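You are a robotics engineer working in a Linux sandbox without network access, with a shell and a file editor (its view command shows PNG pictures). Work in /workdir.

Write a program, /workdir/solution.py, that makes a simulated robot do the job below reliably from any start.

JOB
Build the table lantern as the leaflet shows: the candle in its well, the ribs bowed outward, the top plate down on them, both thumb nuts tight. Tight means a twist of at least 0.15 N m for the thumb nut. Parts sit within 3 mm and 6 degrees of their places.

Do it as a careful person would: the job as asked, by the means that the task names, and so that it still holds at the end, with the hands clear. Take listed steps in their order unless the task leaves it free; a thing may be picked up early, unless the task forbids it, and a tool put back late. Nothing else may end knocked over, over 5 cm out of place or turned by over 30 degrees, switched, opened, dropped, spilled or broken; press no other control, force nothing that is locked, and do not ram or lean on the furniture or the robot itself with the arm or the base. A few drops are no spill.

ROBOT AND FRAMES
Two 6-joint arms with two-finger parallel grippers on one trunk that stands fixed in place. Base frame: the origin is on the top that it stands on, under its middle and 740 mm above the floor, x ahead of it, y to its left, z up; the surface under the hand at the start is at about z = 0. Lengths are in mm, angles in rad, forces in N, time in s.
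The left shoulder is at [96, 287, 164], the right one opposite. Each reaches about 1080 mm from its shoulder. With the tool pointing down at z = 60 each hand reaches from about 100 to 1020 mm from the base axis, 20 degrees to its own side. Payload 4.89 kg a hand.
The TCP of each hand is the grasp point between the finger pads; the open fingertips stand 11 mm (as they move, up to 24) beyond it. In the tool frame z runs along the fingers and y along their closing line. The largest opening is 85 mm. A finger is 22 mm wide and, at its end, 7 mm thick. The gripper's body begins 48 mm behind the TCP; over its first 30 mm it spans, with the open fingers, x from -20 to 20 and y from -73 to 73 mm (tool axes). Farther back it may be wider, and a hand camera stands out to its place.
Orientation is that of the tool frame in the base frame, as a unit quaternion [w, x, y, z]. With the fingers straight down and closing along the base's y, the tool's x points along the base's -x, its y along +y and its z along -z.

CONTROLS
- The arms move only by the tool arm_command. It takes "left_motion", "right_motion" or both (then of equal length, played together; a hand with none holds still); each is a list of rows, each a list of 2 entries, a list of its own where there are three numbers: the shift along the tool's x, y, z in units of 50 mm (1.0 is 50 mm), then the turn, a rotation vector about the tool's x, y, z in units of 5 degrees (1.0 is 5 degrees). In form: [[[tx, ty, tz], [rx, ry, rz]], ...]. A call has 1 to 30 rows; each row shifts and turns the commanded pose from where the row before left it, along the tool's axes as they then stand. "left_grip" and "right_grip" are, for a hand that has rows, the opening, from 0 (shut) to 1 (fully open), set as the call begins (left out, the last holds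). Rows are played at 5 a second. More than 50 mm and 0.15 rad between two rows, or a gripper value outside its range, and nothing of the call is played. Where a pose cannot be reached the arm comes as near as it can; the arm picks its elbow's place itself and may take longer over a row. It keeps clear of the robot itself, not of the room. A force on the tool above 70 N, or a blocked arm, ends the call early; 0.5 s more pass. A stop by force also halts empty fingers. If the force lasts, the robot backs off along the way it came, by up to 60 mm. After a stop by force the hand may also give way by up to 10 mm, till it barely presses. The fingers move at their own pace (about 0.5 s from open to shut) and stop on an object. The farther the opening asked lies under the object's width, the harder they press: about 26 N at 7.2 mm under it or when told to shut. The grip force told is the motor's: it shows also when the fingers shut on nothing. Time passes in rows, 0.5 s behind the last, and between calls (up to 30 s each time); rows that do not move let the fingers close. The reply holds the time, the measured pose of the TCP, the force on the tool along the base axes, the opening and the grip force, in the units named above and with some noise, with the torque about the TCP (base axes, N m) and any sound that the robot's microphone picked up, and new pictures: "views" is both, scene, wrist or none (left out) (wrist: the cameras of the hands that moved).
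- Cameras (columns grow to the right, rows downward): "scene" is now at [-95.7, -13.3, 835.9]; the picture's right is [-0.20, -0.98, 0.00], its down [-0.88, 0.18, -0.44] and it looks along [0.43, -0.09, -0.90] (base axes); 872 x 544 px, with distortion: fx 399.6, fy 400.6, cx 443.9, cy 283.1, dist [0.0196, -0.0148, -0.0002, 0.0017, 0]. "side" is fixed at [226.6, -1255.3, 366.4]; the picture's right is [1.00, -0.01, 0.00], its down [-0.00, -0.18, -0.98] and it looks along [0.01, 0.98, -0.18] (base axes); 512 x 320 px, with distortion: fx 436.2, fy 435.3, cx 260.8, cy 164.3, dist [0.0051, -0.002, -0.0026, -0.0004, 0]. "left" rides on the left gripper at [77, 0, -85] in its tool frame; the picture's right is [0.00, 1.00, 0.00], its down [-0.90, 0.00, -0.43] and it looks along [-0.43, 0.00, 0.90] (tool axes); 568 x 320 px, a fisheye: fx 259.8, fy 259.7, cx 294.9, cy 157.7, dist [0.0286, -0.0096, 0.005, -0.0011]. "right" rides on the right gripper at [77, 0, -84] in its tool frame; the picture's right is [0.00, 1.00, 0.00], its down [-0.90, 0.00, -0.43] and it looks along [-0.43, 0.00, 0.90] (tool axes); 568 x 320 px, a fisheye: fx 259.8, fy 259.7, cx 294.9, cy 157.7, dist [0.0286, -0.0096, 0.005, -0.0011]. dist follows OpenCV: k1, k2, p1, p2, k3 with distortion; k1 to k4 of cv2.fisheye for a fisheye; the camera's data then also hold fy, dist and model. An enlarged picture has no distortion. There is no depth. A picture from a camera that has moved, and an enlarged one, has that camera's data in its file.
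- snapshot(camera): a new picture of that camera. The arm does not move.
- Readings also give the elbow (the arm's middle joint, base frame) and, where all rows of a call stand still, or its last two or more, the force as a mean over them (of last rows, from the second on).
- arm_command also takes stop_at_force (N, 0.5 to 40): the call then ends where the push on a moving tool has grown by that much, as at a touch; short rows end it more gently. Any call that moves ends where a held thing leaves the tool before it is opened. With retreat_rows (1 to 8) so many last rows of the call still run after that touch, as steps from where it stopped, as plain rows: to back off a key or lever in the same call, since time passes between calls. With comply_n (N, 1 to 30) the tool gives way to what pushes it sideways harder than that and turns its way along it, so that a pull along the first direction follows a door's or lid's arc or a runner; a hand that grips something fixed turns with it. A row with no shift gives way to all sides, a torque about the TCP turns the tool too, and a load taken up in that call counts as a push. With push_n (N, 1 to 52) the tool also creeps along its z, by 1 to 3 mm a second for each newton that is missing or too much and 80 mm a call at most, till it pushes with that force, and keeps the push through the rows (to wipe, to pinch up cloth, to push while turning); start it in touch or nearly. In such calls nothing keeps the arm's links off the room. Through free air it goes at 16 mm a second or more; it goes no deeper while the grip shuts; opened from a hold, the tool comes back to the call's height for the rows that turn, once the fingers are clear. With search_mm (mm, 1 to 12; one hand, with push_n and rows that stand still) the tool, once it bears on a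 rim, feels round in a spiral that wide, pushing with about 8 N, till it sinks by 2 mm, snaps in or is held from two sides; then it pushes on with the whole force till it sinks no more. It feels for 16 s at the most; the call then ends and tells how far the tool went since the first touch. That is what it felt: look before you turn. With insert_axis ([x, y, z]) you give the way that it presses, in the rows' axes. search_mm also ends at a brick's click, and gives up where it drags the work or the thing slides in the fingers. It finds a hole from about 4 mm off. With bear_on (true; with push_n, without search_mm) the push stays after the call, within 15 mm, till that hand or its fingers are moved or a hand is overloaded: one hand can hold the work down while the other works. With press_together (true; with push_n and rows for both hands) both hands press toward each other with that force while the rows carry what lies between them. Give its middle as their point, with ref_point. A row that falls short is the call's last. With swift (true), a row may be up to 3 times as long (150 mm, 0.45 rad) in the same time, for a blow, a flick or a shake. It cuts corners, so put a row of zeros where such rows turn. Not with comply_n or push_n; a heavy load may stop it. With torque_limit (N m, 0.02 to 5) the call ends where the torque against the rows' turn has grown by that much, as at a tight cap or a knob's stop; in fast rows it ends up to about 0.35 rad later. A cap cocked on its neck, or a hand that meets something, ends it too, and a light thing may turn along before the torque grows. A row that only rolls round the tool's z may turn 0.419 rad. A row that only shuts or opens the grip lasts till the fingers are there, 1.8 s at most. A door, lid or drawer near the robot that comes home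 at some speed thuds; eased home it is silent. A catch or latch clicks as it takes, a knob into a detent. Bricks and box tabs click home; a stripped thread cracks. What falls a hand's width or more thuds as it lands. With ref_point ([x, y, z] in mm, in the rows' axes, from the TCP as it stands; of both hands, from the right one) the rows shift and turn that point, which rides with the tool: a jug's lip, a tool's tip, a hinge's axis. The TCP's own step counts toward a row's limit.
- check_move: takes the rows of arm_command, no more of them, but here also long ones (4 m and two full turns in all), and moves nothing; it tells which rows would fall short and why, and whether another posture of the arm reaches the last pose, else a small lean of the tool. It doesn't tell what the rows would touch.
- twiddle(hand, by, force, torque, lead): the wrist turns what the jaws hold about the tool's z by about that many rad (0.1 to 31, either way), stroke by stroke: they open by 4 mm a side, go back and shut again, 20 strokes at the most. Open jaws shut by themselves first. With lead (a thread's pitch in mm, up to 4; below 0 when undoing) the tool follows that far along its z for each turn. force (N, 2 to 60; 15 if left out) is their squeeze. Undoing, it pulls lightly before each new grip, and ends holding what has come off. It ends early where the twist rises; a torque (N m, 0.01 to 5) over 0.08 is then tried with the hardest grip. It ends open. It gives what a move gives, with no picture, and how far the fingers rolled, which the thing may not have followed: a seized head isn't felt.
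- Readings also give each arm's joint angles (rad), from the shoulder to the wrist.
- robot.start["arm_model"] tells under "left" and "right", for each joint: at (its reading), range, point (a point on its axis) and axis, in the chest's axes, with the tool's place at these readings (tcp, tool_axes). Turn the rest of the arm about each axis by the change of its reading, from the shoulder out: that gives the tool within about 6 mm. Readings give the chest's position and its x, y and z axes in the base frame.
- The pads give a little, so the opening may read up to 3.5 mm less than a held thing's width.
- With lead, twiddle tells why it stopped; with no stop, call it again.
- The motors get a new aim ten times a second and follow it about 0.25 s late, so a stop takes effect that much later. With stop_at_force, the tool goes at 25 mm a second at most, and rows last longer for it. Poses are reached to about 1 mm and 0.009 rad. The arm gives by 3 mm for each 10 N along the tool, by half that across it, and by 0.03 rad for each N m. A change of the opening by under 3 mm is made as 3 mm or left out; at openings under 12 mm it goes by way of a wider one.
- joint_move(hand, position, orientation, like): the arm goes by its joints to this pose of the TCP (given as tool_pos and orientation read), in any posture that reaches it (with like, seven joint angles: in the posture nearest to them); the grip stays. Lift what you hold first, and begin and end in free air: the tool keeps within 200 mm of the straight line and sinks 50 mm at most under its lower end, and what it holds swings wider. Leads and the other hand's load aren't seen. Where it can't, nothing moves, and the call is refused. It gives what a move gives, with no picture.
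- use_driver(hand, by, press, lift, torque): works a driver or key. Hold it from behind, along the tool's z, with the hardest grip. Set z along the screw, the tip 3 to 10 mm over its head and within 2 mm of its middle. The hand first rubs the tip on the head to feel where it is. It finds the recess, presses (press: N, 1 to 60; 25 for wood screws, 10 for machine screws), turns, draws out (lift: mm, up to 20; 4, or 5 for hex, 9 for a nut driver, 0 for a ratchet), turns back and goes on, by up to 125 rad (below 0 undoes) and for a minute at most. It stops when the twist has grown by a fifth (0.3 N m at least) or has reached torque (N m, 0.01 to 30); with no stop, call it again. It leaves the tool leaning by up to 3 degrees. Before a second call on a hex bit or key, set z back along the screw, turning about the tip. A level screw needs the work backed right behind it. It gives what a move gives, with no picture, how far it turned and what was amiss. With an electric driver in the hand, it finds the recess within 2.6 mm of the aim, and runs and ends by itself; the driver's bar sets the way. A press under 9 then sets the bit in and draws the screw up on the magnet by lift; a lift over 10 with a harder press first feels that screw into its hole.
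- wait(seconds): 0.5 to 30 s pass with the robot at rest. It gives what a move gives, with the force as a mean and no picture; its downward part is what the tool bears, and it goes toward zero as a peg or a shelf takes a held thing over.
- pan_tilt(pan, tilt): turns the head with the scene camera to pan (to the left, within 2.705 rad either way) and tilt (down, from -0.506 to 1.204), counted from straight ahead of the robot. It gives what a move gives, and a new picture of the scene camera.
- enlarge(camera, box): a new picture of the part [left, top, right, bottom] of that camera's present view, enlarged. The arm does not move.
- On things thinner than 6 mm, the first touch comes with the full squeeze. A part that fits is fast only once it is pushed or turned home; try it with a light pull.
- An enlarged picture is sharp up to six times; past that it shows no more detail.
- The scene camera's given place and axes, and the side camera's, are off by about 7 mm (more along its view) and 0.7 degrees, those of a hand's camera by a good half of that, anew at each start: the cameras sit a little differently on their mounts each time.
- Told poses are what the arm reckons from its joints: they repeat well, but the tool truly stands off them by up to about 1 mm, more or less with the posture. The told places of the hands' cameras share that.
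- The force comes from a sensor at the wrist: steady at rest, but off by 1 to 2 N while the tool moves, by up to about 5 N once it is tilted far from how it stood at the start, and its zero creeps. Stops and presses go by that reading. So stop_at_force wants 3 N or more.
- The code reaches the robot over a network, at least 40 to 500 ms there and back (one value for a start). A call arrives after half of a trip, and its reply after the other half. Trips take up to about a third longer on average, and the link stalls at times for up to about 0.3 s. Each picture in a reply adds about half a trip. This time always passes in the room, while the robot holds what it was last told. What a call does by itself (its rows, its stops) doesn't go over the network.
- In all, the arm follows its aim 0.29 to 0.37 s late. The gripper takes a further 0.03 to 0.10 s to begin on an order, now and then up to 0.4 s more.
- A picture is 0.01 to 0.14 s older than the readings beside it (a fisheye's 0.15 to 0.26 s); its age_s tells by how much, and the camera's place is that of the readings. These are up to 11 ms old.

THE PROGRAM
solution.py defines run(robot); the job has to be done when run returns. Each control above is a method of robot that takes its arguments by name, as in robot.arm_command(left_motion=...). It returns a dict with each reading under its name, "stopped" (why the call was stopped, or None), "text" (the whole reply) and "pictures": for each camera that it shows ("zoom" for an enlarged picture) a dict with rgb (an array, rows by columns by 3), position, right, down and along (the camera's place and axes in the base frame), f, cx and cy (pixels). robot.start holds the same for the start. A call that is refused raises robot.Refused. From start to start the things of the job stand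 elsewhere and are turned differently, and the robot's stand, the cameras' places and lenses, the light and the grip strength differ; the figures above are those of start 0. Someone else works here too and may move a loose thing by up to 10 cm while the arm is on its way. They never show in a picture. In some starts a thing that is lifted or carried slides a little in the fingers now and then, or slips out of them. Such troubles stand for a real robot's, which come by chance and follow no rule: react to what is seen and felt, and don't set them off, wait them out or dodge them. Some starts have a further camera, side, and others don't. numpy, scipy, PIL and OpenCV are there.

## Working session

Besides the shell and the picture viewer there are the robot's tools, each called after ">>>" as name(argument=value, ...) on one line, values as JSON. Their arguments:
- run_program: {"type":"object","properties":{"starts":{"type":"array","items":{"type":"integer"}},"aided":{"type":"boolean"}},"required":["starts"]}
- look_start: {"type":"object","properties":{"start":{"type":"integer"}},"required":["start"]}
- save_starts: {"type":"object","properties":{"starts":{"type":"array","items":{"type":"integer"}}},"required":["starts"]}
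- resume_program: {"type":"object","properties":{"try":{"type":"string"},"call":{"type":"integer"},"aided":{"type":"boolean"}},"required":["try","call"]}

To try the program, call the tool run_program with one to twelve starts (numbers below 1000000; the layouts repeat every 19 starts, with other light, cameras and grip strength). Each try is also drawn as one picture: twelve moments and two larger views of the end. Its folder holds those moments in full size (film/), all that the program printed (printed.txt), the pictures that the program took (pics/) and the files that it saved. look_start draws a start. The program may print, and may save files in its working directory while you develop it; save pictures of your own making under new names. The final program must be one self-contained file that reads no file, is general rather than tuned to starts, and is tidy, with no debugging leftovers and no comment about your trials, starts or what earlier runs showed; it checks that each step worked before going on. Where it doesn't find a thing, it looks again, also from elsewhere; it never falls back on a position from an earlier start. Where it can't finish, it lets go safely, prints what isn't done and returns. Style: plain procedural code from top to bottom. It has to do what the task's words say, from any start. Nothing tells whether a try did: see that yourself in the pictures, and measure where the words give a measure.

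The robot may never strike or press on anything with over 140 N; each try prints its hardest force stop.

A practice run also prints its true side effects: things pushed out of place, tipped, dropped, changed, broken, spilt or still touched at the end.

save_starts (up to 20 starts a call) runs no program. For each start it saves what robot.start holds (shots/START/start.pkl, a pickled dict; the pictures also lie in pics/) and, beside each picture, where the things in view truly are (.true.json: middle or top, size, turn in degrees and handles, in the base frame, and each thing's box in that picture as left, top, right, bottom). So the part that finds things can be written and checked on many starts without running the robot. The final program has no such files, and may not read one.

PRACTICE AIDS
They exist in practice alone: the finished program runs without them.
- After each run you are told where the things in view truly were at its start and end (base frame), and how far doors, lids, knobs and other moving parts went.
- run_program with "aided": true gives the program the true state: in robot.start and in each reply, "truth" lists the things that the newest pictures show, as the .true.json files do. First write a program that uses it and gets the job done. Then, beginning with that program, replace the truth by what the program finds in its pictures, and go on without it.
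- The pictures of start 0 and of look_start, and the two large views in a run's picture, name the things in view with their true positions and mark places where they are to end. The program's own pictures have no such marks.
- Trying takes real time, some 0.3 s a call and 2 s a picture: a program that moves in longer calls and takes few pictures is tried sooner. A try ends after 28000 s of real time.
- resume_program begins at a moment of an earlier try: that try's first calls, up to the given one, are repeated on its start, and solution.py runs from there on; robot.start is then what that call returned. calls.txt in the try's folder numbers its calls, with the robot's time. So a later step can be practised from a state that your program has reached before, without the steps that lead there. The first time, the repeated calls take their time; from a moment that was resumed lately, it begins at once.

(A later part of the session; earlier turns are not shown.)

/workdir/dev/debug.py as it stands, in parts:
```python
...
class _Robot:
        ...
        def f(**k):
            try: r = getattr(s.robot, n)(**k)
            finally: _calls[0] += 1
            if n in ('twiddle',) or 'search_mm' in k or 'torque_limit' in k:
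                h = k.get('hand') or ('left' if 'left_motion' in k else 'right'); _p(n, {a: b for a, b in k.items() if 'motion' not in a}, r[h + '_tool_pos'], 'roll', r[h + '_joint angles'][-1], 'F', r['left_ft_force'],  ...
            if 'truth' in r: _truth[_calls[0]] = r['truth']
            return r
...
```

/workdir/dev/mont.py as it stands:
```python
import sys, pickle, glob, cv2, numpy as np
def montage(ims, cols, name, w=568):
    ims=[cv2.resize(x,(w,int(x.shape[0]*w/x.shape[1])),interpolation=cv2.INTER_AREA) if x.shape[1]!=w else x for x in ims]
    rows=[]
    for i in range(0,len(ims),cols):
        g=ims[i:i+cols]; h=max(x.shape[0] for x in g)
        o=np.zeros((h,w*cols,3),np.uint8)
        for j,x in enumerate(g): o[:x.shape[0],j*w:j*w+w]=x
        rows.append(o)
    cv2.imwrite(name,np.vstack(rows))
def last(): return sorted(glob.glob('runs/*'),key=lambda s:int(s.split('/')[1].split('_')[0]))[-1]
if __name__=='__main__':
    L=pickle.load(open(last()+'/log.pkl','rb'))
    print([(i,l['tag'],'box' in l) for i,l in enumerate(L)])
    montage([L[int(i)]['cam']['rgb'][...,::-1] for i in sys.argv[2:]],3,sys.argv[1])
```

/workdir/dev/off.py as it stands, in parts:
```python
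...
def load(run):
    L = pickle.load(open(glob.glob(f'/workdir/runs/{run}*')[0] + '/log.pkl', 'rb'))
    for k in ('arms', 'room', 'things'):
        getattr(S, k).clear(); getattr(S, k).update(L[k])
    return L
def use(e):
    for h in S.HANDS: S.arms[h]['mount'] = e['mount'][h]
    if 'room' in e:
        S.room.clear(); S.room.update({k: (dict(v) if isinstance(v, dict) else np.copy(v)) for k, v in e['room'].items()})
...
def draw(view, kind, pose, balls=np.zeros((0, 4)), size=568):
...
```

```bash
cd /workdir; cat src/p4_look.py
```

```text
# ---------------------------------------------------------------- looking round

PARTS = {'base': 1, 'top': 1, 'rib': 6, 'candle': 1, 'nut': 2}
LIKELY = {'base': 0.65, 'top': 0.9, 'rib': 0.72, 'candle': 0.85, 'nut': 0.9}    # pattern score plus edge share of a find
SURE = {'base': 0.45, 'top': 0.45, 'rib': 0.4, 'candle': 0.4, 'nut': 0.45}      # share of edges that confirms it
LOOKOUTS = [(300, 300), (300, -300), (130, 230), (480, 330), (300, 480), (170, 0), (450, -330), (420, 0), (150, -250)]
ALL_ROUND = np.radians(np.arange(0, 360, 30))


def get_ready(robot):
    """Learns the arms and cameras from the first readings, and lifts both hands."""
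    note(robot.start)
    for hand in HANDS:
        picture = robot.start['pictures'][hand]
        mount = inverse(tool_pose(hand)) @ camera_pose(picture)
        arms[hand] = arm_shape(robot.start, hand)
        arms[hand].update({'aim': tool_pose(hand), 'width': 85.0, 'load': None, 'lens': picture,
                           'mount': mount, 'told mount': mount})
    balls = np.vstack([arm_balls(hand, joints_for(hand, arms[hand]['aim'])) for hand in HANDS])
    room['walls'] = np.maximum((balls[:, :2] + balls[:, 3:]).max(0) - 10, [570, 530])
    room['floor'] = 200.0
    room['fixed'] = {'mast': np.vstack([beads([-10, 0, 0], [-10, 0, 50], 72, 30), beads([-20, 0, 70], [-110, 0, 840], 45, 30)])}
    for hand in HANDS:
        aim = arms[hand]['aim']
        slide(robot, hand, shift(z=max(380 - aim[2, 3], 0)) @ aim, **{hand + '_grip': 1.0})


def viewpoint(point, height, yaw):
    """The tool's pose, fingers down at this height, from which its camera sees the point well clear of the fingers."""
    ahead = 0.22 * (height + 85 - point[2]) - 77
    return shift(point[0], point[1], height) @ turn(z=yaw) @ shift(-ahead) @ DOWN


def look_over(robot, point, height, yaws=ALL_ROUND, hands=HANDS):
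    """Takes a hand to where it sees the point from above. Returns that hand, or None if neither can."""
    options = []
    for hand in hands:
        for yaw in yaws:
            for rise in (0, 70):
                pose = viewpoint(point, height + rise, yaw)
                spare = room_at(hand, pose, arms[hand]['width'], load=load_balls(hand))
                if spare > 5:
                    options.append((min(spare, 30) / 10 - effort(hand, pose) - rise / 30, hand, pose))
    for _, hand, pose in sorted(options, key=lambda option: -option[0])[:5]:
        make_room(robot, hand, [pose])
        if find_route(hand, pose, obstacles(hand)) is not None:
            travel(robot, hand, pose)
            return hand
    return None


def first_looks(robot):
    """Pictures ahead and back from where the hands stand, to find the walls and the leaflets."""
    views = [snapshot(robot, hand) for hand in HANDS]
    map_room(views)
    for hand in HANDS:
        joints = joints_for(hand, arms[hand]['aim'])[0]
        turned = [posture(hand, [*joints[:5], roll])[0][0] for roll in (2.7, -2.7, 2.0, -2.0, 1.4, -1.4)]
        for pose in turned:
            if find_route(hand, pose, obstacles(hand)) is not None:
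                travel(robot, hand, pose)
                views.append(snapshot(robot, hand))
                break
    map_room(views)
    return views


def confirm(views, kind, pose):
    """Fits a standing part to the pictures that show it best. Returns its pose and the share of edges that fit."""
    points = apply(pose, BALLS[kind][::3, :3])
    merits = np.array([(in_picture(view, project(view, points)) & ~hidden(view, points, view['bodies'], 2)).mean()
                       / apart(eye_of(view), pose)[0] for view in views])
    best = [views[index] for index in np.argsort(-merits)[:4] if merits[index] > 0]
    pose, share, _ = fit_edges(best, kind, pose, [4, 4, 0, 0, 0, 0.15 * (kind != 'candle')], 4)
    return (with_holes(best[0], pose) if kind == 'top' and best else pose), share


def recognise(views, kind, count, area=None):
    """The poses of up to so many parts of this kind that the pictures show standing, the surest first."""
    finds = []
    for score, pose in spot(views, kind, 2 * count + 1, area):
        pose, share = confirm(views, kind, pose)
        if score + share > LIKELY[kind]:
            finds.append((score + share, pose))
    return [pose for _, pose in sorted(finds, key=lambda find: -find[0])[:count]]


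def search(robot, kind, count, views):
    """Poses of so many parts of this kind, from these pictures and as many more, from elsewhere, as it takes."""
    for lookout in [*LOOKOUTS, None]:
        poses = recognise(views, kind, count)
        if len(poses) == count:
            return poses
        hand = lookout and look_over(robot, (*lookout, 0), 330)
        if hand:
            views.append(snapshot(robot, hand))
    raise Trouble(f'cannot find every {kind}')


def points_of(kind, pose):
    return apply(pose, EDGES[kind][:, :3])


def level(pose):
    return shift(*pose[:3, 3]) @ turn(z=yaw_of(pose))


def nearest_turn(pose, kind, like):
    """The same placing of a symmetrical part, with its frame turned as near as can be to that of another pose."""
    step = 2 * np.pi / {'rib': 1, 'top': 2, 'base': 2, 'nut': 12, 'candle': 360}[kind]
    return pose @ turn(z=step * np.round(yaw_of(inverse(pose) @ like) / step))


def calibrate(robot, hand, views):
    """Finds how the camera truly sits on the hand, and the base's pose, from looks at it from several sides."""
    base = things['base']['pose']
    first = 1 if joints_for(hand, arms[hand]['aim'])[0, 5] < 0 else -1
    spots = [shift(base[0, 3] + x, base[1, 3] + y, z) @ DOWN
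             for z in (260, 310, 360) for x, y in ((0, 0), (60, 0), (0, -60), (0, 60), (100, -80), (100, 80))]
    close = []
    for roll, aside in ((-2.4, 0), (-0.8, 0), (0.8, 0), (2.4, 0), (2.4, 90)):
        poses = [posture(hand, [*joints[:5], first * roll])[0][0] @ shift(y=way * aside)
                 for joints in joints_for(hand, spots) for way in (-1, 1)]
        pose = next((pose for pose in poses if room_at(hand, pose, 85) > 5), None)
        if pose is not None:
            go(robot, hand, pose)
            close.append(close_up(robot, hand, points_of('base', base)))
            views.append(snapshot(robot, hand))
    close = [view for view in close if view is not None]
    if len(close) < 3:
        raise Trouble(f'the {hand} hand cannot look at the base')
    mount = arms[hand]['mount']
    for reach in (10, 2):
        base, share, error = fit_edges(close, 'base', base, [20, 20, 0.3, 0.002, 0.002, 0.2], reach,
                                       mount_slack=[4, 4, 4, 0.01, 0.01, 0.01])
        base = above(level(base), -base[2, 3])
        arms[hand]['mount'] = arms[hand]['mount'] @ error
    if share < 0.75:
        arms[hand]['mount'] = mount
        raise Trouble(f'the base does not show clearly to the {hand} hand')
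    things['base']['pose'] = with_rods(close, base)


def with_rods(views, base):
    """The base's pose, turned so that its x axis runs through the rods."""
    poses = [base @ turn(z=k * np.pi / 3) for k in range(3)]
    return max(poses, key=lambda pose: fit_edges(views, 'rods', pose, [0.1, 0.1, 0, 0.001, 0.001, 0], 0.6)[1])


def with_holes(view, top):
    """The top plate's pose, turned so that its x axis runs through the holes for the rods."""
    def wood(pose):
        points = apply(pose, [polygon(1, 6, 6) + [x, 0, 0] for x in (-ROD_RADIUS, ROD_RADIUS)])
        return sample(colour_class(view, 'wood'), project(view, points)).mean(1).max()
    return min((top @ turn(z=k * np.pi / 3) for k in range(3)), key=wood)


def survey(robot):
    """Finds the room's bounds and every part, and calibrates both hand cameras."""
    views = first_looks(robot)
    things['base'] = dict(kind='base', pose=search(robot, 'base', 1, views)[0], seat=np.eye(4))
    for hand in HANDS[::-1]:
        calibrate(robot, hand, views)
    map_room(views)
    for kind in ('top', 'rib', 'candle', 'nut'):
        for index, pose in enumerate(search(robot, kind, PARTS[kind], views)):
            things[f'{kind} {index + 1}' if PARTS[kind] > 1 else kind] = dict(kind=kind, pose=pose)
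            if kind == 'rib':
                room['fixed'][f'rack {index + 1}'] = placed(pose, BALLS['rack'])
    room['floor'] = 0.0


# ---------------------------------------------------------------- looking closely

def screens(*names):
    """The parts, other than these, that may be in the way of a look."""
    return np.vstack([placed(thing['pose'], SCREENS[thing['kind']]) for name, thing in things.items() if name not in names])


def measure(robot, hand, name, slack, reach, guess=None):
    """Fits a part to a close-up of where it should be. Returns its pose and whether it is surely there."""
    kind = things[name]['kind']
    guess = things[name]['pose'] if guess is None else guess
    view = close_up(robot, hand, points_of(kind, guess))
    if view is None:
        return guess, False
    guesses = [guess @ turn(z=k * np.pi / 18) for k in range(3 if kind == 'nut' else 1)]
    pose, share, _ = max((fit_edges([view], kind, pose, slack, reach, screens(name)) for pose in guesses), key=lambda fit: fit[1])
    if kind == 'top' and share > SURE[kind] and 'seat' not in things[name]:
        pose = with_holes(view, pose)
    return pose, share > SURE[kind]


def examine(robot, hand, name):
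    """Brings the pose of a standing part up to date, and makes sure that it is still where it was."""
    thing = things[name]
    kind, before = thing['kind'], thing['pose']
    pose, sure = measure(robot, hand, name, [5, 5, 0.5, 0.003, 0.003, 0 if kind == 'candle' else 0.1], 4)
    thing['lost'] = not sure
    if sure:
        thing['pose'] = nearest_turn(pose, kind, before)
    distance, angle = apart(thing['pose'], before)
    if 'seat' in thing:
        carry_along(name)
    if not sure or distance > 8 or angle > 0.3:
        raise Trouble(f'the {name} is not where it was')


def carry_along(name):
    """Puts all parts of the lantern where they are by the pose of this one."""
    base = things[name]['pose'] @ inverse(things[name]['seat'])
    for thing in things.values():
        if 'seat' in thing:
            thing['pose'] = base @ thing['seat']


def examine_lantern(robot, hand):
    examine(robot, hand, 'top' if 'seat' in things['top'] else 'base')


def check_load(robot, hand):
    """Makes sure that the hand still holds its part, and measures how the part sits in the fingers,
    in which it may have slid. Returns the tool's pose as the picture tells it."""
    arm = arms[hand]
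    name = arm['load']
    kind = things[name]['kind']
    if abs(readings[hand + '_width'] - GRIP_WIDTH[kind]) > 4:
        raise Trouble(f'the {name} is not in the fingers')
    guess = tool_pose(hand) @ arm['hold']
    view = close_up(robot, hand, np.vstack([points_of(kind, guess), points_of(kind, above(guess, -15))]))
    guess = view['tool'] @ arm['hold']
    pivot = inverse(arm['hold']) @ shift(z=8)

    def fit(pose, slack, reach):
        return fit_edges([view], kind, pose, slack, reach, screens(name), pivot)[:2]

    pose, share = fit(guess, [0.4, 0.4, 0.6, 0.01, 0.006, 0.01], 1.5)
    if share < 0.85:
        loose = [2, 0.5, 2, 0.01, 0.03, 0.01]
        slid = max((fit(above(guess, -drop), loose, 2) for drop in np.arange(-6, 40, 3)), key=lambda found: found[1])
        slid = fit(slid[0], loose, 2)
        if slid[1] > share + 0.05:
            pose, share = slid
    if share < SURE[kind]:
        raise Trouble(f'cannot see how the {name} sits in the fingers')
    arm['hold'] = inverse(view['tool']) @ pose
    things[name]['pose'] = pose
    return view['tool']
```

```bash
cd /workdir; cat src/p5_do.py; cat dev/debug.py dev/build.sh dev/off.py
```

```text
# ---------------------------------------------------------------- taking and putting

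GRIP_WIDTH = {'rib': 6, 'top': 6, 'candle': 38, 'nut': 25}
OPEN_WIDTH = {'rib': 17, 'top': 30, 'candle': 54, 'nut': 39}
ENTRY = {'rib': TENON, 'top': ROD_TOP - BASE_TOP - RIB_HEIGHT, 'candle': BASE_TOP - WELL_FLOOR,
         'nut': ROD_TOP - PLATE_TOP}                             # how far it goes in, or down the rods
LOOK_FROM = {'rib': 75, 'top': 130, 'candle': 110, 'nut': 60}    # how far above its grasp the hand looks at it
NUT_GRASP = shift(z=27) @ turn(z=np.pi / 12) @ DOWN


def grasps(kind):
    """Ways to take a standing part: the tool's pose in the part's frame."""
    if kind == 'rib':
        return [shift(out, 0, RIB_HEIGHT - depth) @ DOWN for out, depth in ((20, 15), (20, 10), (14, 2), (8, -7))]
    if kind == 'top':
        return [shift(z=36) @ turn(z=yaw) @ DOWN for yaw in (-np.pi / 2, np.pi / 2)]
    return [turn(z=yaw) @ (shift(z=40) @ DOWN if kind == 'candle' else above(NUT_GRASP, -1)) for yaw in ALL_ROUND]


def room_to_put(hand, kind, grasp, seats):
    """The hand's clearance at each seat (in the base's frame). A nut also needs room for the wrist to turn it."""
    goals = things['base']['pose'] @ np.array(seats) @ grasp
    spare = rooms_at(hand, goals, (0, 30, 80), OPEN_WIDTH[kind], [arms[hand]['load']])
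    return np.where(wrist_roll(hand, goals) < -2.2, spare, -1) if kind == 'nut' else spare


def choose(names, seats):
    """The best part among these, with the hand and the grasp to take it to one of the seats."""
    kind = things[names[0]]['kind']
    options = []
    for hand in HANDS:
        for grasp in grasps(kind):
            put_room = room_to_put(hand, kind, grasp, seats).max()
            for name in names if put_room > 1 else ():
                goal = things[name]['pose'] @ grasp
                take_room = rooms_at(hand, [goal], (0, 30, LOOK_FROM[kind]), OPEN_WIDTH[kind], [name])[0]
                if take_room > 1:
                    merit = min(take_room, 15) / 3 + min(put_room, 6) - grasp[2, 3] / 2 - effort(hand, above(goal, 100)) / 2
                    options.append((merit, name, hand, grasp))
    if not options:
        raise Trouble(f'neither hand can bring the {names[0]} to its place')
    return max(options, key=lambda option: option[0])[1:]


def align(robot, hand, goal, tool=None, point=(0, 0, 0), tolerance=0.55):
    """Nudges the hand until a point of the tool's frame stands over where it is to be at the goal pose."""
    for _ in range(5):
        pose = tool_pose(hand)
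        if tool is not None:
            pose[:3, :3] = tool[:3, :3]
        error = apply(goal, point) - apply(pose, point)
        if abs(error[:2]).max() < tolerance and abs(error[2]) < 1.5:
            break
        slide(robot, hand, shift(*error * 0.8) @ arms[hand]['aim'], 10)


def take(robot, hand, name, grasp):
    """Goes to a standing part, looks at it, takes it and lifts it."""
    arm, kind = arms[hand], things[name]['kind']
    goal = things[name]['pose'] @ grasp
    set_fingers(robot, hand, OPEN_WIDTH[kind])
    go(robot, hand, above(goal, LOOK_FROM[kind]), [goal])
    examine(robot, hand, name)
    goal = level(things[name]['pose']) @ grasp
    if room_at(hand, goal, OPEN_WIDTH[kind], [name]) < 0:
        raise Trouble(f'no room to take the {name}')
    slide(robot, hand, above(goal, 50))
    align(robot, hand, above(goal, 50))
    if slide(robot, hand, above(arm['aim'], -50), 8, stop_at_force=10):
        raise Trouble(f'the fingers met something on the way to the {name}')
    set_fingers(robot, hand, 0)
    arm['load'] = name
    arm['hold'] = inverse(tool_pose(hand)) @ things[name]['pose']
    arm['hold'][1, 3] = 0
    check_load(robot, hand)
    slide(robot, hand, above(arm['aim'], 15), 4)
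    slide(robot, hand, above(arm['aim'], 45), 15)


def line_up(robot, hand, seat):
    """Brings the part to just above where it enters its seat (in the base's frame)."""
    arm = arms[hand]
    kind = things[arm['load']]['kind']

    def goal(height):
        return above(things['base']['pose'] @ seat, ENTRY[kind] + height) @ inverse(arm['hold'])

    for height in (8, 2):
        check_load(robot, hand)
        examine_lantern(robot, hand)
        slide(robot, hand, goal(height), 10)
    tool = check_load(robot, hand)
    align(robot, hand, goal(2), tool, arm['hold'][:3, 3])


def put(robot, hand, seat):
    """Lowers the part into its seat until it is felt and seen to be in."""
    arm = arms[hand]
    name = arm['load']
    kind = things[name]['kind']
    goal = above(things['base']['pose'] @ seat, ENTRY[kind]) @ inverse(arm['hold'])
    go(robot, hand, above(goal, 45) @ shift(y=9), [goal])
    for offset in ((0, 0), (0, 0), (1.8, 0), (-1.8, 0), (0, 1.5), (0, -1.5), (3.5, 0), (-3.5, 0)):
        line_up(robot, hand, seat @ shift(*offset))
        touched = slide(robot, hand, above(arm['aim'], -ENTRY[kind] - 10), 1.5, stop_at_force=4 if kind == 'nut' else 6)
        if kind == 'nut':
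            roll(robot, hand, 0.5, 0.25, push_n=4, torque_limit=0.1)
        check_load(robot, hand)
        height = things[name]['pose'][2, 3] - seat[2, 3]
        if touched and height < (7 if kind == 'nut' else 2.5):
            return
        slide(robot, hand, above(arm['aim'], ENTRY[kind] + 20 - height), 5)
        if kind == 'nut':
            roll(robot, hand, wrist_roll(hand, goal)[0])
    raise Trouble(f'the {name} does not go home')


def let_go(robot, hand):
    """Opens the fingers round the part, and lifts them off it."""
    arm = arms[hand]
    kind = things[arm['load']]['kind']
    set_fingers(robot, hand, OPEN_WIDTH[kind])
    arm['load'] = None
    slide(robot, hand, above(arm['aim'], 40), 10)
    slide(robot, hand, above(arm['aim'], LOOK_FROM[kind] - 40))


def check_seat(robot, hand, name, seat):
    """Makes sure that a part that was let go sits in its seat."""
    thing = things[name]
    examine_lantern(robot, hand)
    place = things['base']['pose'] @ seat
    pose, sure = measure(robot, hand, name, [2, 2, 3, 0.03, 0.03, 0.03], 2, place)
    if not sure or apart(pose, place)[0] > 2.7 or pose[2, 2] < np.cos(0.08):
        thing['lost'] = True
        raise Trouble(f'the {name} does not sit right')
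    thing.update(seat=seat, pose=place)


# ---------------------------------------------------------------- the nuts

def grip_nut(robot, hand, name, like):
    """Shuts the fingers on two flats of a nut that is on its rod, with the hand turned about like this."""
    pose, sure = measure(robot, hand, name, [2, 2, 3, 0.01, 0.01, 0.2], 2)
    if not sure:
        raise Trouble(f'cannot see the {name} on its rod')
    things[name]['pose'] = pose
    goal = nearest_turn(level(pose), 'nut', like @ inverse(NUT_GRASP)) @ NUT_GRASP
    slide(robot, hand, goal, 10)
    align(robot, hand, goal)
    set_fingers(robot, hand, 0)


def run_down(robot, hand):
    """Screws the nut in the hand down its rod, stroke by stroke, until it meets the top plate."""
    arm = arms[hand]
    name = arm['load']
    for stroke in range(14):
        stopped = roll(robot, hand, 2.85, 0.3, push_n=6, torque_limit=0.1)
        things[name]['pose'] = tool_pose(hand) @ arm['hold']
        if stopped and things[name]['pose'][2, 3] < PLATE_TOP + 1.5:
            return
        arm['load'] = None
        set_fingers(robot, hand, OPEN_WIDTH['nut'])
        slide(robot, hand, above(arm['aim'], 2))
        roll(robot, hand, -2.6)
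        grip_nut(robot, hand, name, arm['aim'])
        arm.update(load=name, hold=inverse(tool_pose(hand)) @ things[name]['pose'])
    raise Trouble(f'the {name} does not run down')


def working_poses(name):
    """Ways to tighten a nut, the best first: the hand that turns it, the pose from which it does,
    and the pose in which the other hand bears on the top plate."""
    nut, top = things[name]['pose'], things['top']['pose']
    side = -np.sign((inverse(top) @ nut)[0, 3])
    rests = np.array([shift(*spot) @ turn(z=heading) @ turn(y=tilt) @ DOWN @ turn(z=spin) @ shift(z=-finger_tip(0))
                      for spot in apply(top, [[28 * side, 48, 6], [28 * side, -48, 6]])
                      for heading in ALL_ROUND for tilt in (0.35, 0.55, 0.75) for spin in ALL_ROUND[::3]])
    grips = np.array([level(nut) @ turn(z=-yaw) @ NUT_GRASP for yaw in ALL_ROUND])
    options = []
    for hand in HANDS:
        other = OTHER[hand]
        alone = rooms_at(other, rests, (25, 200), 0)
        free, alone = rests[alone > 5], alone[alone > 5]
        joints, rolls = joints_for(other, above(free, 25)), wrist_roll(hand, grips)
        spare = np.array([clearance(other, joints, arm_balls(hand, posture, 39), 0) for posture in joints_for(hand, grips)])
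        spare = np.min([np.roll(spare, -step, 0) for step in range(-1, 5)], axis=0)
        spare[(rolls < -2.7) | (rolls > 1.1) | (rooms_at(hand, grips, (3, 60), 39, [name]) < 0)] = -1
        for rest, gap, gaps in zip(free, alone, spare.T):
            if gaps.max() > 5:
                merit = min(gaps.max(), 35) + min(gap, 20) - 15 * rest[2, 2] - effort(other, rest)
                options.append((merit, hand, grips[gaps.argmax()], rest))
    return [option[1:] for option in sorted(options, key=lambda option: -option[0])]


def tighten(robot, name):
    """One hand bears on the top plate, so that the lantern cannot turn, while the other twists the nut tight."""
    for hand, grip, rest in working_poses(name)[:8]:
        other = OTHER[hand]
        set_fingers(robot, hand, OPEN_WIDTH['nut'])
        set_fingers(robot, other, 0)
        go(robot, hand, above(grip, 60), [grip])
        if find_route(other, above(rest, 25), obstacles(other)) is not None:
            break
    else:
        raise Trouble(f'the hands cannot both get at the {name}')
    examine_lantern(robot, hand)
    travel(robot, other, above(rest, 25))
    if not slide(robot, other, above(rest, -8), 2, stop_at_force=5):
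        raise Trouble('the fingers do not find the top plate')
    slide(robot, other, above(arms[other]['aim'], -4), 1)
    tight = False
    for twist in (0.24, 0.24, 0.2, 0.2, 0.17):
        grip_nut(robot, hand, name, grip)
        reply = note(robot.twiddle(hand=hand, by=1.5, lead=PITCH, torque=twist, force=60))
        arms[hand].update(aim=tool_pose(hand), width=readings[hand + '_width'])
        tight = 'rose to the torque asked for' in reply['text'].lower() + (reply['stopped'] or '')
        slide(robot, hand, above(arms[hand]['aim'], 60), 15)
        if tight:
            break
    slide(robot, other, above(arms[other]['aim'], 30), 10)
    if not tight:
        raise Trouble(f'the {name} does not get tight')


# ---------------------------------------------------------------- putting things right

def find_again(robot, name):
    """Looks round for a part that is not where it was."""
    thing = things.pop(name)
    kind, (x, y, _) = thing['kind'], thing['pose'][:3, 3]
    views = []
    for yaws in (ALL_ROUND, ALL_ROUND[:6], ALL_ROUND[6:]):
        hand = look_over(robot, (x, y, 0), 300, yaws)
        if hand:
            views.append(snapshot(robot, hand))
    things[name] = thing
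    others = [other['pose'] for key, other in things.items() if key != name and other['kind'] == kind]
    for pose in recognise(views, kind, PARTS[kind], (x - 220, x + 220, y - 220, y + 220)):
        if all(apart(pose, other)[0] > 20 for other in others):
            thing.update(pose=with_rods(views, pose) if kind == 'base' else pose, lost=False)
            if 'seat' in thing:
                thing['pose'] = nearest_turn(thing['pose'], kind, things['base']['pose'])
                carry_along(name)
            return
    raise Trouble(f'cannot find the {name} again')


def recover(robot):
    """After a mishap: frees the hands, and finds whatever has been dropped or moved."""
    for hand in HANDS:
        arm = arms[hand]
        name = arm['load']
        if name and abs(readings[hand + '_width'] - GRIP_WIDTH[things[name]['kind']]) > 4:
            things[name].update(pose=tool_pose(hand) @ arm['hold'], lost=True)
            arm['load'] = None
        slide(robot, hand, above(arm['aim'], np.clip(280 - arm['aim'][2, 3], 0, 150)), 25)
    for name in [name for name in things if things[name].get('lost')]:
        find_again(robot, name)


def install(robot, names, seats):
    """Puts one of these parts into one of these seats. Returns which seat."""
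    for attempt in range(8):
        try:
            hand = next((hand for hand in HANDS if arms[hand]['load']), None)
            if hand is None:
                name, hand, grasp = choose(names, seats)
                take(robot, hand, name, grasp)
            name = arms[hand]['load']
            kind, grasp = things[name]['kind'], inverse(arms[hand]['hold'])
            merits = np.minimum(room_to_put(hand, kind, grasp, seats), 6)
            merits -= [effort(hand, things['base']['pose'] @ seat @ grasp) / 10 for seat in seats]
            seat = seats[merits.argmax()]
            put(robot, hand, seat)
            if kind == 'nut':
                run_down(robot, hand)
            let_go(robot, hand)
            check_seat(robot, hand, name, seat)
            return seat
        except Trouble as trouble:
            print(trouble)
            recover(robot)
    raise Trouble(f'gave up on the {things[names[0]]["kind"]}')


def loose(kind):
    return [name for name, thing in things.items() if thing['kind'] == kind and 'seat' not in thing]


def vacant(seats):
    return [seat for seat in seats if all(apart(seat, thing['seat'])[0] > 1 for thing in things.values() if 'seat' in thing)]


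def run(robot):
    get_ready(robot)
    survey(robot)
    install(robot, ['candle'], [shift(z=WELL_FLOOR) @ turn(z=yaw) for yaw in np.radians(np.arange(0, 360, 15))])
    for side in ((0, 1, 2), (3, 4, 5)):
        for _ in side:
            install(robot, loose('rib'), vacant([slot(index) for index in side]))
    install(robot, ['top'], [shift(z=BASE_TOP + RIB_HEIGHT) @ turn(z=yaw) for yaw in (0, np.pi)])
    for _ in range(2):
        install(robot, loose('nut'), vacant([shift(x, 0, PLATE_TOP) @ turn(z=yaw) for x in (-ROD_RADIUS, ROD_RADIUS) for yaw in ALL_ROUND]))
    for name in ('nut 1', 'nut 2'):
        tighten(robot, name)


# ================= development logging (not part of the program)
import pickle, copy, time as _time, traceback as _tb
np.set_printoptions(suppress=True, precision=2, linewidth=200)
_states = {}
_log = open('log.txt', 'w', buffering=1)
_fits, _spots, _depth, _calls, _scores, _quiet, _truth = [], [], [0], [0], [], [0], {}
def _p(*a): print('%4d %4.0f' % (_calls[0], readings.get('clock', 0)) + ' ' * _depth[0], *a, file=_log)
def _ps(T): return '(%.1f %.1f %.1f|%.1f t%.1f)' % (*T[:3, 3], np.degrees(yaw_of(T)), np.degrees(np.arccos(np.clip(abs(T[2, 2]), 0, 1))))
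def _short(a):
    if isinstance(a, np.ndarray): return _ps(a) if a.shape == (4, 4) else str(a) if a.size < 7 else '..'
    if isinstance(a, (list, tuple)): return '[' + ' '.join(map(_short, a)) + ']' if len(a) < 7 else '[%d]' % len(a)
    if isinstance(a, (float, np.floating)): return '%.2f' % a
    if isinstance(a, (str, int, bool, np.bool_)) or a is None: return str(a)
    return ''
def _trace(name):
    f = globals().get(name)
    if f is None: return
    def g(*a, **k):
        if name in DUMP_STATE: _states[_calls[0]] = copy.deepcopy((arms, things, room, readings))
        _p(name, *map(_short, a)); _depth[0] += 1
        try:
            r = f(*a, **k)
            if r is not None: _p('->', _short(r))
            return r
        except Trouble as e:
            if not hasattr(e, 'seen'): e.seen = 1; _p('TROUBLE', e)
            raise
        finally: _depth[0] -= 1
    globals()[name] = g
for _n in TRACE: _trace(_n)
_fit = fit_edges
def fit_edges(views, kind, guess, slack, reach, *a, **k):
    r = _fit(views, kind, guess, slack, reach, *a, **k)
    if _quiet[0] == 2: _tmp.append(dict(views=views, kind=kind, guess=guess, slack=slack, reach=reach, a=a, k=k, r=r, mount={h: arms[h]['mount'] for h in HANDS}))
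    if _quiet[0]: return r
    d = inverse(guess) @ r[0]
    _p('fit#%d' % len(_fits), kind, '%.2f' % r[1], _ps(r[0]), d[:3, 3], np.degrees(rotvec(d)))
    _fits.append(dict(views=views, kind=kind, guess=guess, slack=slack, reach=reach, a=a, k=k, r=r, mount={h: arms[h]['mount'] for h in HANDS}))
    return r
_spot = spot
def spot(views, kind, count, *a, **k):
    r = _spot(views, kind, count, *a, **k)
    _p('spot#%d' % len(_spots), kind, len(views))
    _scores[:] = [s for s, p in r]
    _spots.append(dict(views=list(views), kind=kind, count=count, a=a, room=copy.deepcopy(room), mount={h: arms[h]['mount'] for h in HANDS}))
    return r[:count]
_confirm = confirm
def confirm(views, kind, pose):
    _quiet[0] = 1; r = _confirm(views, kind, pose); _quiet[0] = 0
    sc = _scores.pop(0) if _scores else 0
    if sc + r[1] > LIKELY[kind] - 0.2: _p('  cand %.2f+%.2f=%.2f' % (sc, r[1], sc + r[1]), _ps(r[0]), '' if sc + r[1] > LIKELY[kind] else 'no')
    return r
_check = check_load
def check_load(robot, hand):
    _quiet[0] = 2; h0 = arms[hand]['hold']; _tmp.clear()
    try: return _check(robot, hand)
    finally:
        _quiet[0] = 0
        if _tmp:
            f = max(_tmp, key=lambda f: f['r'][1]); d = inverse(h0) @ arms[hand]['hold']
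            _p(' load#%d' % len(_fits), f['kind'], '%.2f (first %.2f)' % (f['r'][1], _tmp[0]['r'][1]), _ps(things[arms[hand]['load']]['pose']), d[:3, 3], np.degrees(rotvec(d)), 'SLID' if abs(d[2, 3]) > 2 else ''); _fits.append(f)
_tmp = []
_map = map_room
def map_room(views):
    r = _map(views)
    _p('room', room['walls'], *['%.2f(%d %d|%d)' % (s, *p[:2, 3], np.degrees(yaw_of(p))) for s, p in r or []])
    return r
_play = play
def play(robot, hand, poses, **k):
    r = _play(robot, hand, poses, **k)
    if r or any('grip' not in x for x in k): _p('play', hand, k, _ps(tool_pose(hand)), 'short', (tool_pose(hand) - poses[-1])[:3, 3], 'F', readings[hand + '_ft_force'], 'w', readings[hand + '_width'], (r or '')[:150])
    return r
class _Robot:
    def __init__(s, robot): s.robot = robot; s.start = robot.start; s.Refused = robot.Refused
    def __getattr__(s, n):
        def f(**k):
            try: r = getattr(s.robot, n)(**k)
            finally: _calls[0] += 1
            if n in ('twiddle',) or 'search_mm' in k or 'torque_limit' in k:
                h = k.get('hand') or ('left' if 'left_motion' in k else 'right'); _p(n, {a: b for a, b in k.items() if 'motion' not in a}, r[h + '_tool_pos'], 'roll', r[h + '_joint angles'][-1], 'F', r['left_ft_force'], r['right_ft_force'], 'T', r[h + '_wrist_torque'][2], r[h + '_gripper_force'], '|'.join(l for l in r['text'].split('\n') if not l.startswith(('left', 'right', 'chest', 'head', 'clock')))[:130])
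            if 'truth' in r: _truth[_calls[0]] = r['truth']
            return r
        return f
_run = run
_calls[0] = globals().get('FIRST_CALL', 0)
def run(robot):
    t = _time.time()
    try: _run(_Robot(robot))
    except Exception: print('\n'.join(l[:150] for l in _tb.format_exc().split('\n') if '^^' not in l and '~~' not in l and ', in g' not in l and 'f(*a' not in l)[-500:], file=_log); print(_tb.format_exc().split('\n')[-2])
    _p('end; real', round(_time.time() - t), 'cpu', round(_time.process_time()))
    for v in [v for f in _fits + _spots for v in f['views']]: v.pop('tones', None)
    pickle.dump(dict(fits=_fits, spots=_spots, arms=arms, room=room, things=things, calls=_calls[0], states=_states, truth=_truth), open('log.pkl', 'wb'))
#!/bin/bash
# usage: build.sh [extra.py ...]   (development build with logging)
cd /workdir
{ cat src/p*.py; echo; echo "TRACE = 'calibrate choose take put look_over search run_down tighten recover find_again hand_over put_down restore let_go check_seat'.split(); DUMP_STATE = ('choose',)"; for f in "$@"; do cat $f; done; cat dev/debug.py; } > solution.py
python3 -m py_compile solution.py
import sys, pickle, glob, cv2, numpy as np, time, types
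np.set_printoptions(suppress=True, precision=2, linewidth=200)
S = types.ModuleType('S')
src = ''.join(open(f).read() for f in sorted(glob.glob('/workdir/src/p*.py')))
exec(compile(src, 'src', 'exec'), S.__dict__)
sys.path.insert(0, '/workdir/dev')
from mont import montage
def load(run):
    L = pickle.load(open(glob.glob(f'/workdir/runs/{run}*')[0] + '/log.pkl', 'rb'))
    for k in ('arms', 'room', 'things'):
        getattr(S, k).clear(); getattr(S, k).update(L[k])
    return L
def use(e):
    for h in S.HANDS: S.arms[h]['mount'] = e['mount'][h]
    if 'room' in e:
        S.room.clear(); S.room.update({k: (dict(v) if isinstance(v, dict) else np.copy(v)) for k, v in e['room'].items()})
def ps(T): return '(%.1f %.1f %.1f|%.1f t%.1f)' % (*T[:3, 3], np.degrees(S.yaw_of(T)), np.degrees(np.arccos(np.clip(abs(T[2, 2]), 0, 1))))
def show(m): return ' '.join('%.2f(%d %d|%d)' % (s, *p[:2, 3], np.degrees(S.yaw_of(p))) for s, p in m)
def draw(view, kind, pose, balls=np.zeros((0, 4)), size=568):
    im = np.ascontiguousarray(view['rgb'][..., ::-1]); k = size / im.shape[1]
    im = cv2.resize(im, None, fx=k, fy=k, interpolation=cv2.INTER_CUBIC)
    f = S.find_edges(view, S.eye_of(view), S.EDGES[kind], pose, balls, 0.6)
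    if f is not None:
        px = S.project(view, S.apply(pose, f[0])); ok = f[4] & (abs(((px - f[1]) * f[2]).sum(1) / f[3]) < 0.3)
        for p, o in zip(px, ok): cv2.circle(im, tuple(np.round(((p + 0.5) * k - 0.5) * 16).astype(int)), 20, (0, 255, 0) if o else (0, 0, 255), -1, cv2.LINE_AA, 4)
    return im
```

View /workdir/start0/pics/000_scene.png

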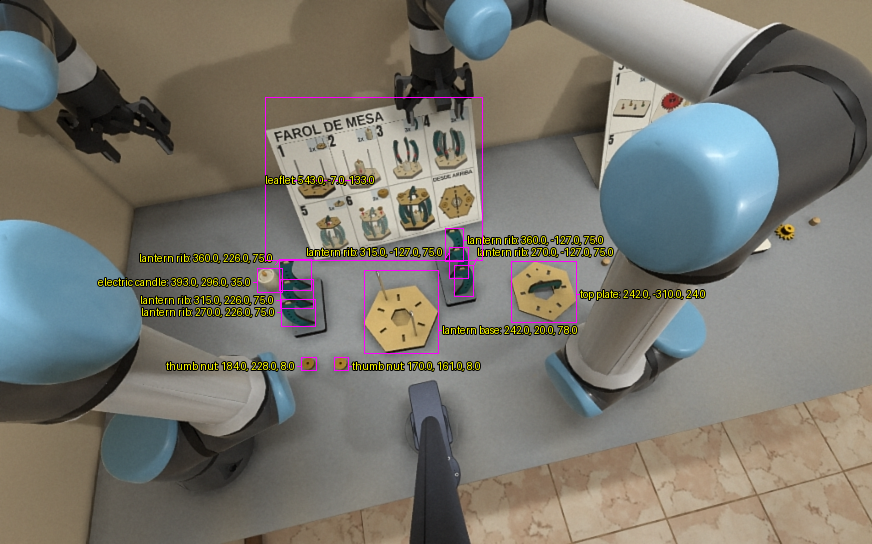

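```bash
cd /workdir; cat dev/t2.py; python3 dev/t2.py 2>&1 | head -40; ls runs/033_start103; nproc; free -g; du -sh runs; df -h . | tail -1
```

```text
import sys; sys.path.insert(0,'/workdir/dev')
from off import *
for st in (102,103,104,105,107,108,110,111,112):
    L=load('033_start%d'%st); out={h:[] for h in S.HANDS}
    for f in L['fits']:
        if len(f['a'])==2 and f['kind'] in('rib','nut') and f['r'][1]>0.6:
            v=f['views'][0]; h=v['hand']
            if len(out[h])>=5: continue
            use(f)
            p,sh,_=S.fit_edges([v],f['kind'],f['r'][0],[2,2,2,0.01,0.01,0.01],2.5,*f['a'])
            hold=S.inverse(v['tool'])@p
            y=(hold@[20,0,110,1])[1] if f['kind']=='rib' else hold[1,3]
            out[h].append('%.1f'%y)
    print(st,*[(h[0],' '.join(out[h]),(S.inverse(S.arms[h]['told mount'])@S.arms[h]['mount'])[:3,3].round(1).tolist(),np.degrees(S.rotvec(S.inverse(S.arms[h]['told mount'])@S.arms[h]['mount'])).round(2).tolist()) for h in S.HANDS])
102 ('l', '0.1 0.1 0.1 0.1 0.1', [1.2, 3.6, 0.3], [-0.02, 0.06, 0.13]) ('r', '-1.4 -1.4 -1.4 -1.4 -1.5', [6.4, -0.0, 1.3], [0.43, 0.17, 0.07])
103 ('l', '-1.2 -1.1 -1.1 -1.1 -1.1', [-1.3, 0.7, -3.0], [0.34, 0.18, -0.01]) ('r', '-0.5 -0.5 -0.5 -0.5 -0.5', [-0.2, 1.7, -3.9], [-0.08, -0.44, -0.16])
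104 ('l', '0.4 0.4 0.5 0.5 0.4', [1.2, -3.6, -3.1], [0.01, 0.2, -0.13]) ('r', '0.5 0.4 0.4 0.4 0.4', [-0.1, 4.0, -6.9], [0.04, -0.32, 0.18])
105 ('l', '1.0 0.9 1.0 1.0 1.0', [-0.9, -1.1, 6.9], [0.0, -0.51, 0.28]) ('r', '-0.6 -0.7 -0.6 -0.6 -0.7', [-3.2, -2.0, -3.5], [0.06, 0.05, 0.03])
107 ('l', '-1.6 -1.5 -1.5 -1.5 -1.5', [-3.1, 2.0, -10.2], [-0.11, 0.05, 0.19]) ('r', '-0.9 -0.8 -0.9 -0.8 -0.8', [0.2, -2.9, 7.9], [-0.21, 0.04, -0.31])
108 ('l', '-2.0 -2.1 -2.1 -2.2 -2.1', [-2.9, 3.9, 2.4], [0.4, 0.19, 0.54]) ('r', '-0.9 -0.9 -0.9 -0.9 -1.0', [-4.1, 0.8, -0.7], [0.28, 0.34, -0.01])
110 ('l', '-0.4 -0.4 -0.4 -0.4 -0.5', [-1.4, -0.4, -1.8], [0.22, 0.34, -0.24]) ('r', '', [0.4, -3.4, 2.4], [0.24, 0.06, -0.31])
111 ('l', '-1.5 -1.3 -1.3 -1.3 -1.3', [-0.3, 4.3, -1.4], [0.11, 0.53, 0.28]) ('r', '-1.8 -1.8 -1.8 -1.8 -1.9', [-1.0, -2.0, -0.7], [0.78, 0.54, 0.12])
112 ('l', '-0.4 -0.3 -0.3 -0.3 -0.3', [-0.9, 0.7, 1.8], [-0.52, 0.12, -0.44]) ('r', '-1.2 -1.2 -1.2 -1.2 -1.3', [-5.0, -0.1, -3.8], [0.28, 0.66, 0.1])
calls.txt
film
film.png
log.pkl
log.txt
pics
printed.txt
solution.py
2
               total        used        free      shared  buff/cache   available
Mem:               3           0           2           0           1           3
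Swap:              0           0           0
2.5G	runs
/dev/vda        252G  4.0G   78G   5% /
```

```bash
cd /workdir; cat dev/fake.py | head -80; cat dev/fits.py dev/lg.sh dev/mkstate.py; head -40 runs/033_start108/log.txt
```

```text
import sys, pickle, numpy as np, time
sys.path.insert(0, '/workdir')
from scipy.spatial.transform import Rotation
import solution as S
class Fake:
    def __init__(s, n):
        s.start = pickle.load(open(f'/workdir/shots/{n}/start.pkl', 'rb')); s.r = dict(s.start); s.n = 0
    def arm_command(s, **k):
        for h in ('left', 'right'):
            if h + '_motion' in k:
                S.readings.update(s.r); T = S.tool_pose(h)
                assert len(k[h + '_motion']) <= 30
                for t, r in k[h + '_motion']:
                    assert np.linalg.norm(t) <= 1 and np.linalg.norm(r) * 5 <= np.degrees(0.15), (t, r)
                    T = T @ S.shift(*np.array(t) * 50) @ S.turn(*np.radians(r) * 5); s.n += 1
                q = Rotation.from_matrix(T[:3, :3]).as_quat()
                s.r[h + '_tool_pos'] = T[:3, 3].tolist(); s.r[h + '_orientation'] = [q[3], *q[:3]]
                if h + '_grip' in k: s.r[h + '_width'] = k[h + '_grip'] * 85
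        return dict(s.r)
    def snapshot(s, camera): return s.start
if __name__ == '__main__':
    for n in range(19):
        t = time.time(); f = Fake(n)
        try: S.run(f); print(n, f.n, round(time.time() - t, 1), S.room['walls'].round())
        except S.Trouble as e: print(n, e)
import sys; sys.path.insert(0,'/workdir/dev')
from off import *
L=load(sys.argv[1]); ims=[]
for i in sys.argv[2:]:
    f=L['fits'][int(i)]; use(f)
    im=draw(f['views'][0],f['kind'],f['r'][0],*(f['a'][:1]),size=500)
    cv2.putText(im,'%s %s %.2f'%(i,f['kind'],f['r'][1]),(5,20),0,0.6,(255,255,0),2); ims.append(im)
montage(ims,min(len(ims),4 if len(ims)>6 else 3),'/workdir/tmp/a.png',500)
#!/bin/bash
# compact log of a run
f=$(ls -d /workdir/runs/$1*/ | head -1)log.txt
grep -v "  -> \|choose\|cand \|spot#\|search \| room " $f | grep -v "fit#[0-9]* base 0.[89]\|fit#[0-9]* base 1.0\|fit#[0-9]* rods\|load#[0-9]* rib 0.[89]. (first 0.[89]\|stop_at_force.: 10.*w [0-9.]* $" | cut -c1-${2:-150}
# usage: mkstate.py RUN [CALL]  -> dev/state.py with the program's state at that call (default: the end)
import sys, pickle, zlib, base64, glob, numpy as np
L = pickle.load(open(glob.glob(f'/workdir/runs/{sys.argv[1]}*')[0] + '/log.pkl', 'rb'))
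print('states at', list(L['states']), 'end', L['calls'])
call = int(sys.argv[2]) if len(sys.argv) > 2 else L['calls']
st = L['states'][call][:3] if call != L['calls'] else (L['arms'], L['things'], L['room'])
for a in st[0].values(): a['lens'] = dict(a['lens'], rgb=np.zeros_like(a['lens']['rgb']))
open('/workdir/dev/state.py', 'w').write(f'''
FIRST_CALL = {call}
def restore(robot):
    import pickle, zlib, base64
    for d, v in zip((arms, things, room), pickle.loads(zlib.decompress(base64.b64decode({base64.b64encode(zlib.compress(pickle.dumps(st)))!r})))): d.update(v)
    note(robot.wait(seconds=0.5))
''')
   4    3 room [680. 530.] 0.90(472 -48|0) 0.23(672 276|12) 0.21(660 -512|13)
   8   13 room [680. 530.] 0.90(472 -52|0) 0.53(216 -336|-4) 0.25(292 284|-28)
   8   13 search  base 1 [   ]
   8   13  spot#0 base 4
   8   13    cand 0.94+0.54=1.47 (352.9 -85.5 0.0|-0.9 t0.0) 
   8   13    cand 0.57+0.22=0.79 (295.7 -414.5 0.0|36.3 t0.0) 
   8   13  -> [(352.9 -85.5 0.0|-0.9 t0.0)]
   8   13 calibrate  right [   ]
  23   29  fit#0 base 0.77 (353.2 -84.2 0.0|-0.8 t0.0) [0.34 1.36 0.  ] [-0.02  0.03  0.07]
  23   29  fit#1 base 0.78 (353.2 -84.2 0.0|-0.8 t0.0) [ 0.   -0.    0.01] [-0.03  0.04  0.  ]
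  23   29  fit#2 rods 0.03 (353.2 -84.2 0.0|-0.8 t0.0) [-0.  0.  0.] [-0.  0.  0.]
  23   29  fit#3 rods 0.04 (353.2 -84.2 0.0|59.2 t0.0) [-0.   -0.01  0.  ] [ 0. -0. -0.]
  23   29  fit#4 rods 0.17 (353.2 -84.2 0.0|119.2 t0.0) [-0.02  0.04  0.  ] [-0.02 -0.02 -0.  ]
  23   29 calibrate  left [9]
  39   48  fit#5 base 0.88 (353.5 -83.0 0.0|119.3 t0.1) [ 0.91 -0.81  0.  ] [ 0.05 -0.05  0.1 ]
  39   48  fit#6 base 0.88 (353.5 -83.0 -0.0|119.3 t0.1) [-0.01  0.   -0.  ] [ 0.05 -0.03 -0.01]
  39   48  fit#7 rods 0.32 (353.5 -83.0 0.0|119.3 t0.0) [-0.07 -0.02  0.  ] [ 0.01 -0.04  0.  ]
  39   48  fit#8 rods 0.02 (353.5 -83.0 0.0|179.3 t0.0) [-0.01  0.01  0.  ] [-0. -0.  0.]
  39   48  fit#9 rods 0.04 (353.5 -83.0 0.0|-120.7 t0.0) [-0. -0.  0.] [ 0. -0. -0.]
  39   48 room [684. 530.] 0.87(472 -52|0) 0.42(220 -388|-4) 0.25(-36 452|-2)
  39   48 search  top 1 [14]
  39   48  spot#1 top 14
  39   48    cand 0.92+0.65=1.57 (289.0 -419.3 0.0|35.1 t0.0) 
  39   48  -> [(289.0 -419.3 0.0|35.1 t0.0)]
  39   48 search  rib 6 [14]
  39   48  spot#2 rib 14
  39   48    cand 0.49+0.24=0.73 (366.1 120.9 18.0|105.2 t0.0) 
  39   48    cand 0.47+0.65=1.12 (269.3 -220.6 18.0|-92.0 t0.0) 
  39   48    cand 0.46+0.62=1.07 (314.2 -220.6 18.0|-90.9 t0.0) 
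  39   48    cand 0.43+0.61=1.04 (315.2 121.4 18.0|91.2 t0.0) 
  39   48    cand 0.43+0.62=1.05 (269.7 120.7 18.0|90.2 t0.0) 
  39   48    cand 0.41+0.61=1.02 (359.2 -220.6 18.0|-89.8 t0.0) 
  39   48  -> [(269.3 -220.6 18.0|-92.0 t0.0) (314.2 -220.6 18.0|-90.9 t0.0) (269.7 120.7 18.0|90.2 t0.0) (315.2 121.4 18.0|91.2 t0.0) (359.2 -220.6 18.0|-89.8 t0.0) (366.1 120.9 18.0|105.2 t0.0)]
  39   48 search  candle 1 [14]
  39   48  spot#3 candle 14
  39   48    cand 0.74+0.68=1.42 (383.2 262.9 0.0|0.0 t0.0) 
  39   48  -> [(383.2 262.9 0.0|0.0 t0.0)]
  39   48 search  nut 2 [14]
  39   48  spot#4 nut 14
  39   48    cand 0.73+0.46=1.19 (333.8 57.0 0.0|3.9 t0.0) 
```

```bash
cd /workdir; cat > dev/t3.py <<'E'
import sys; sys.path.insert(0,'/workdir/dev')
from off import *
L=load('033_start108'); f=L['fits'][5]; use(L['fits'][8])
ims=[]
for v in f['views'][:4]:
    ims.append(draw(v,'rods',L['fits'][7]['r'][0],size=420))
vs=L['spots'][1]['views']
for v in (vs[5],vs[10]):
    ims.append(draw(v,'rods',L['fits'][7]['r'][0],size=840))
a=np.hstack([cv2.resize(i,(420,420)) for i in ims[:4]]); b=np.hstack(ims[4:])
cv2.imwrite('/workdir/tmp/a.png',np.vstack([a,b]))
E
python3 dev/t3.py
```

```text
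(no output)
```

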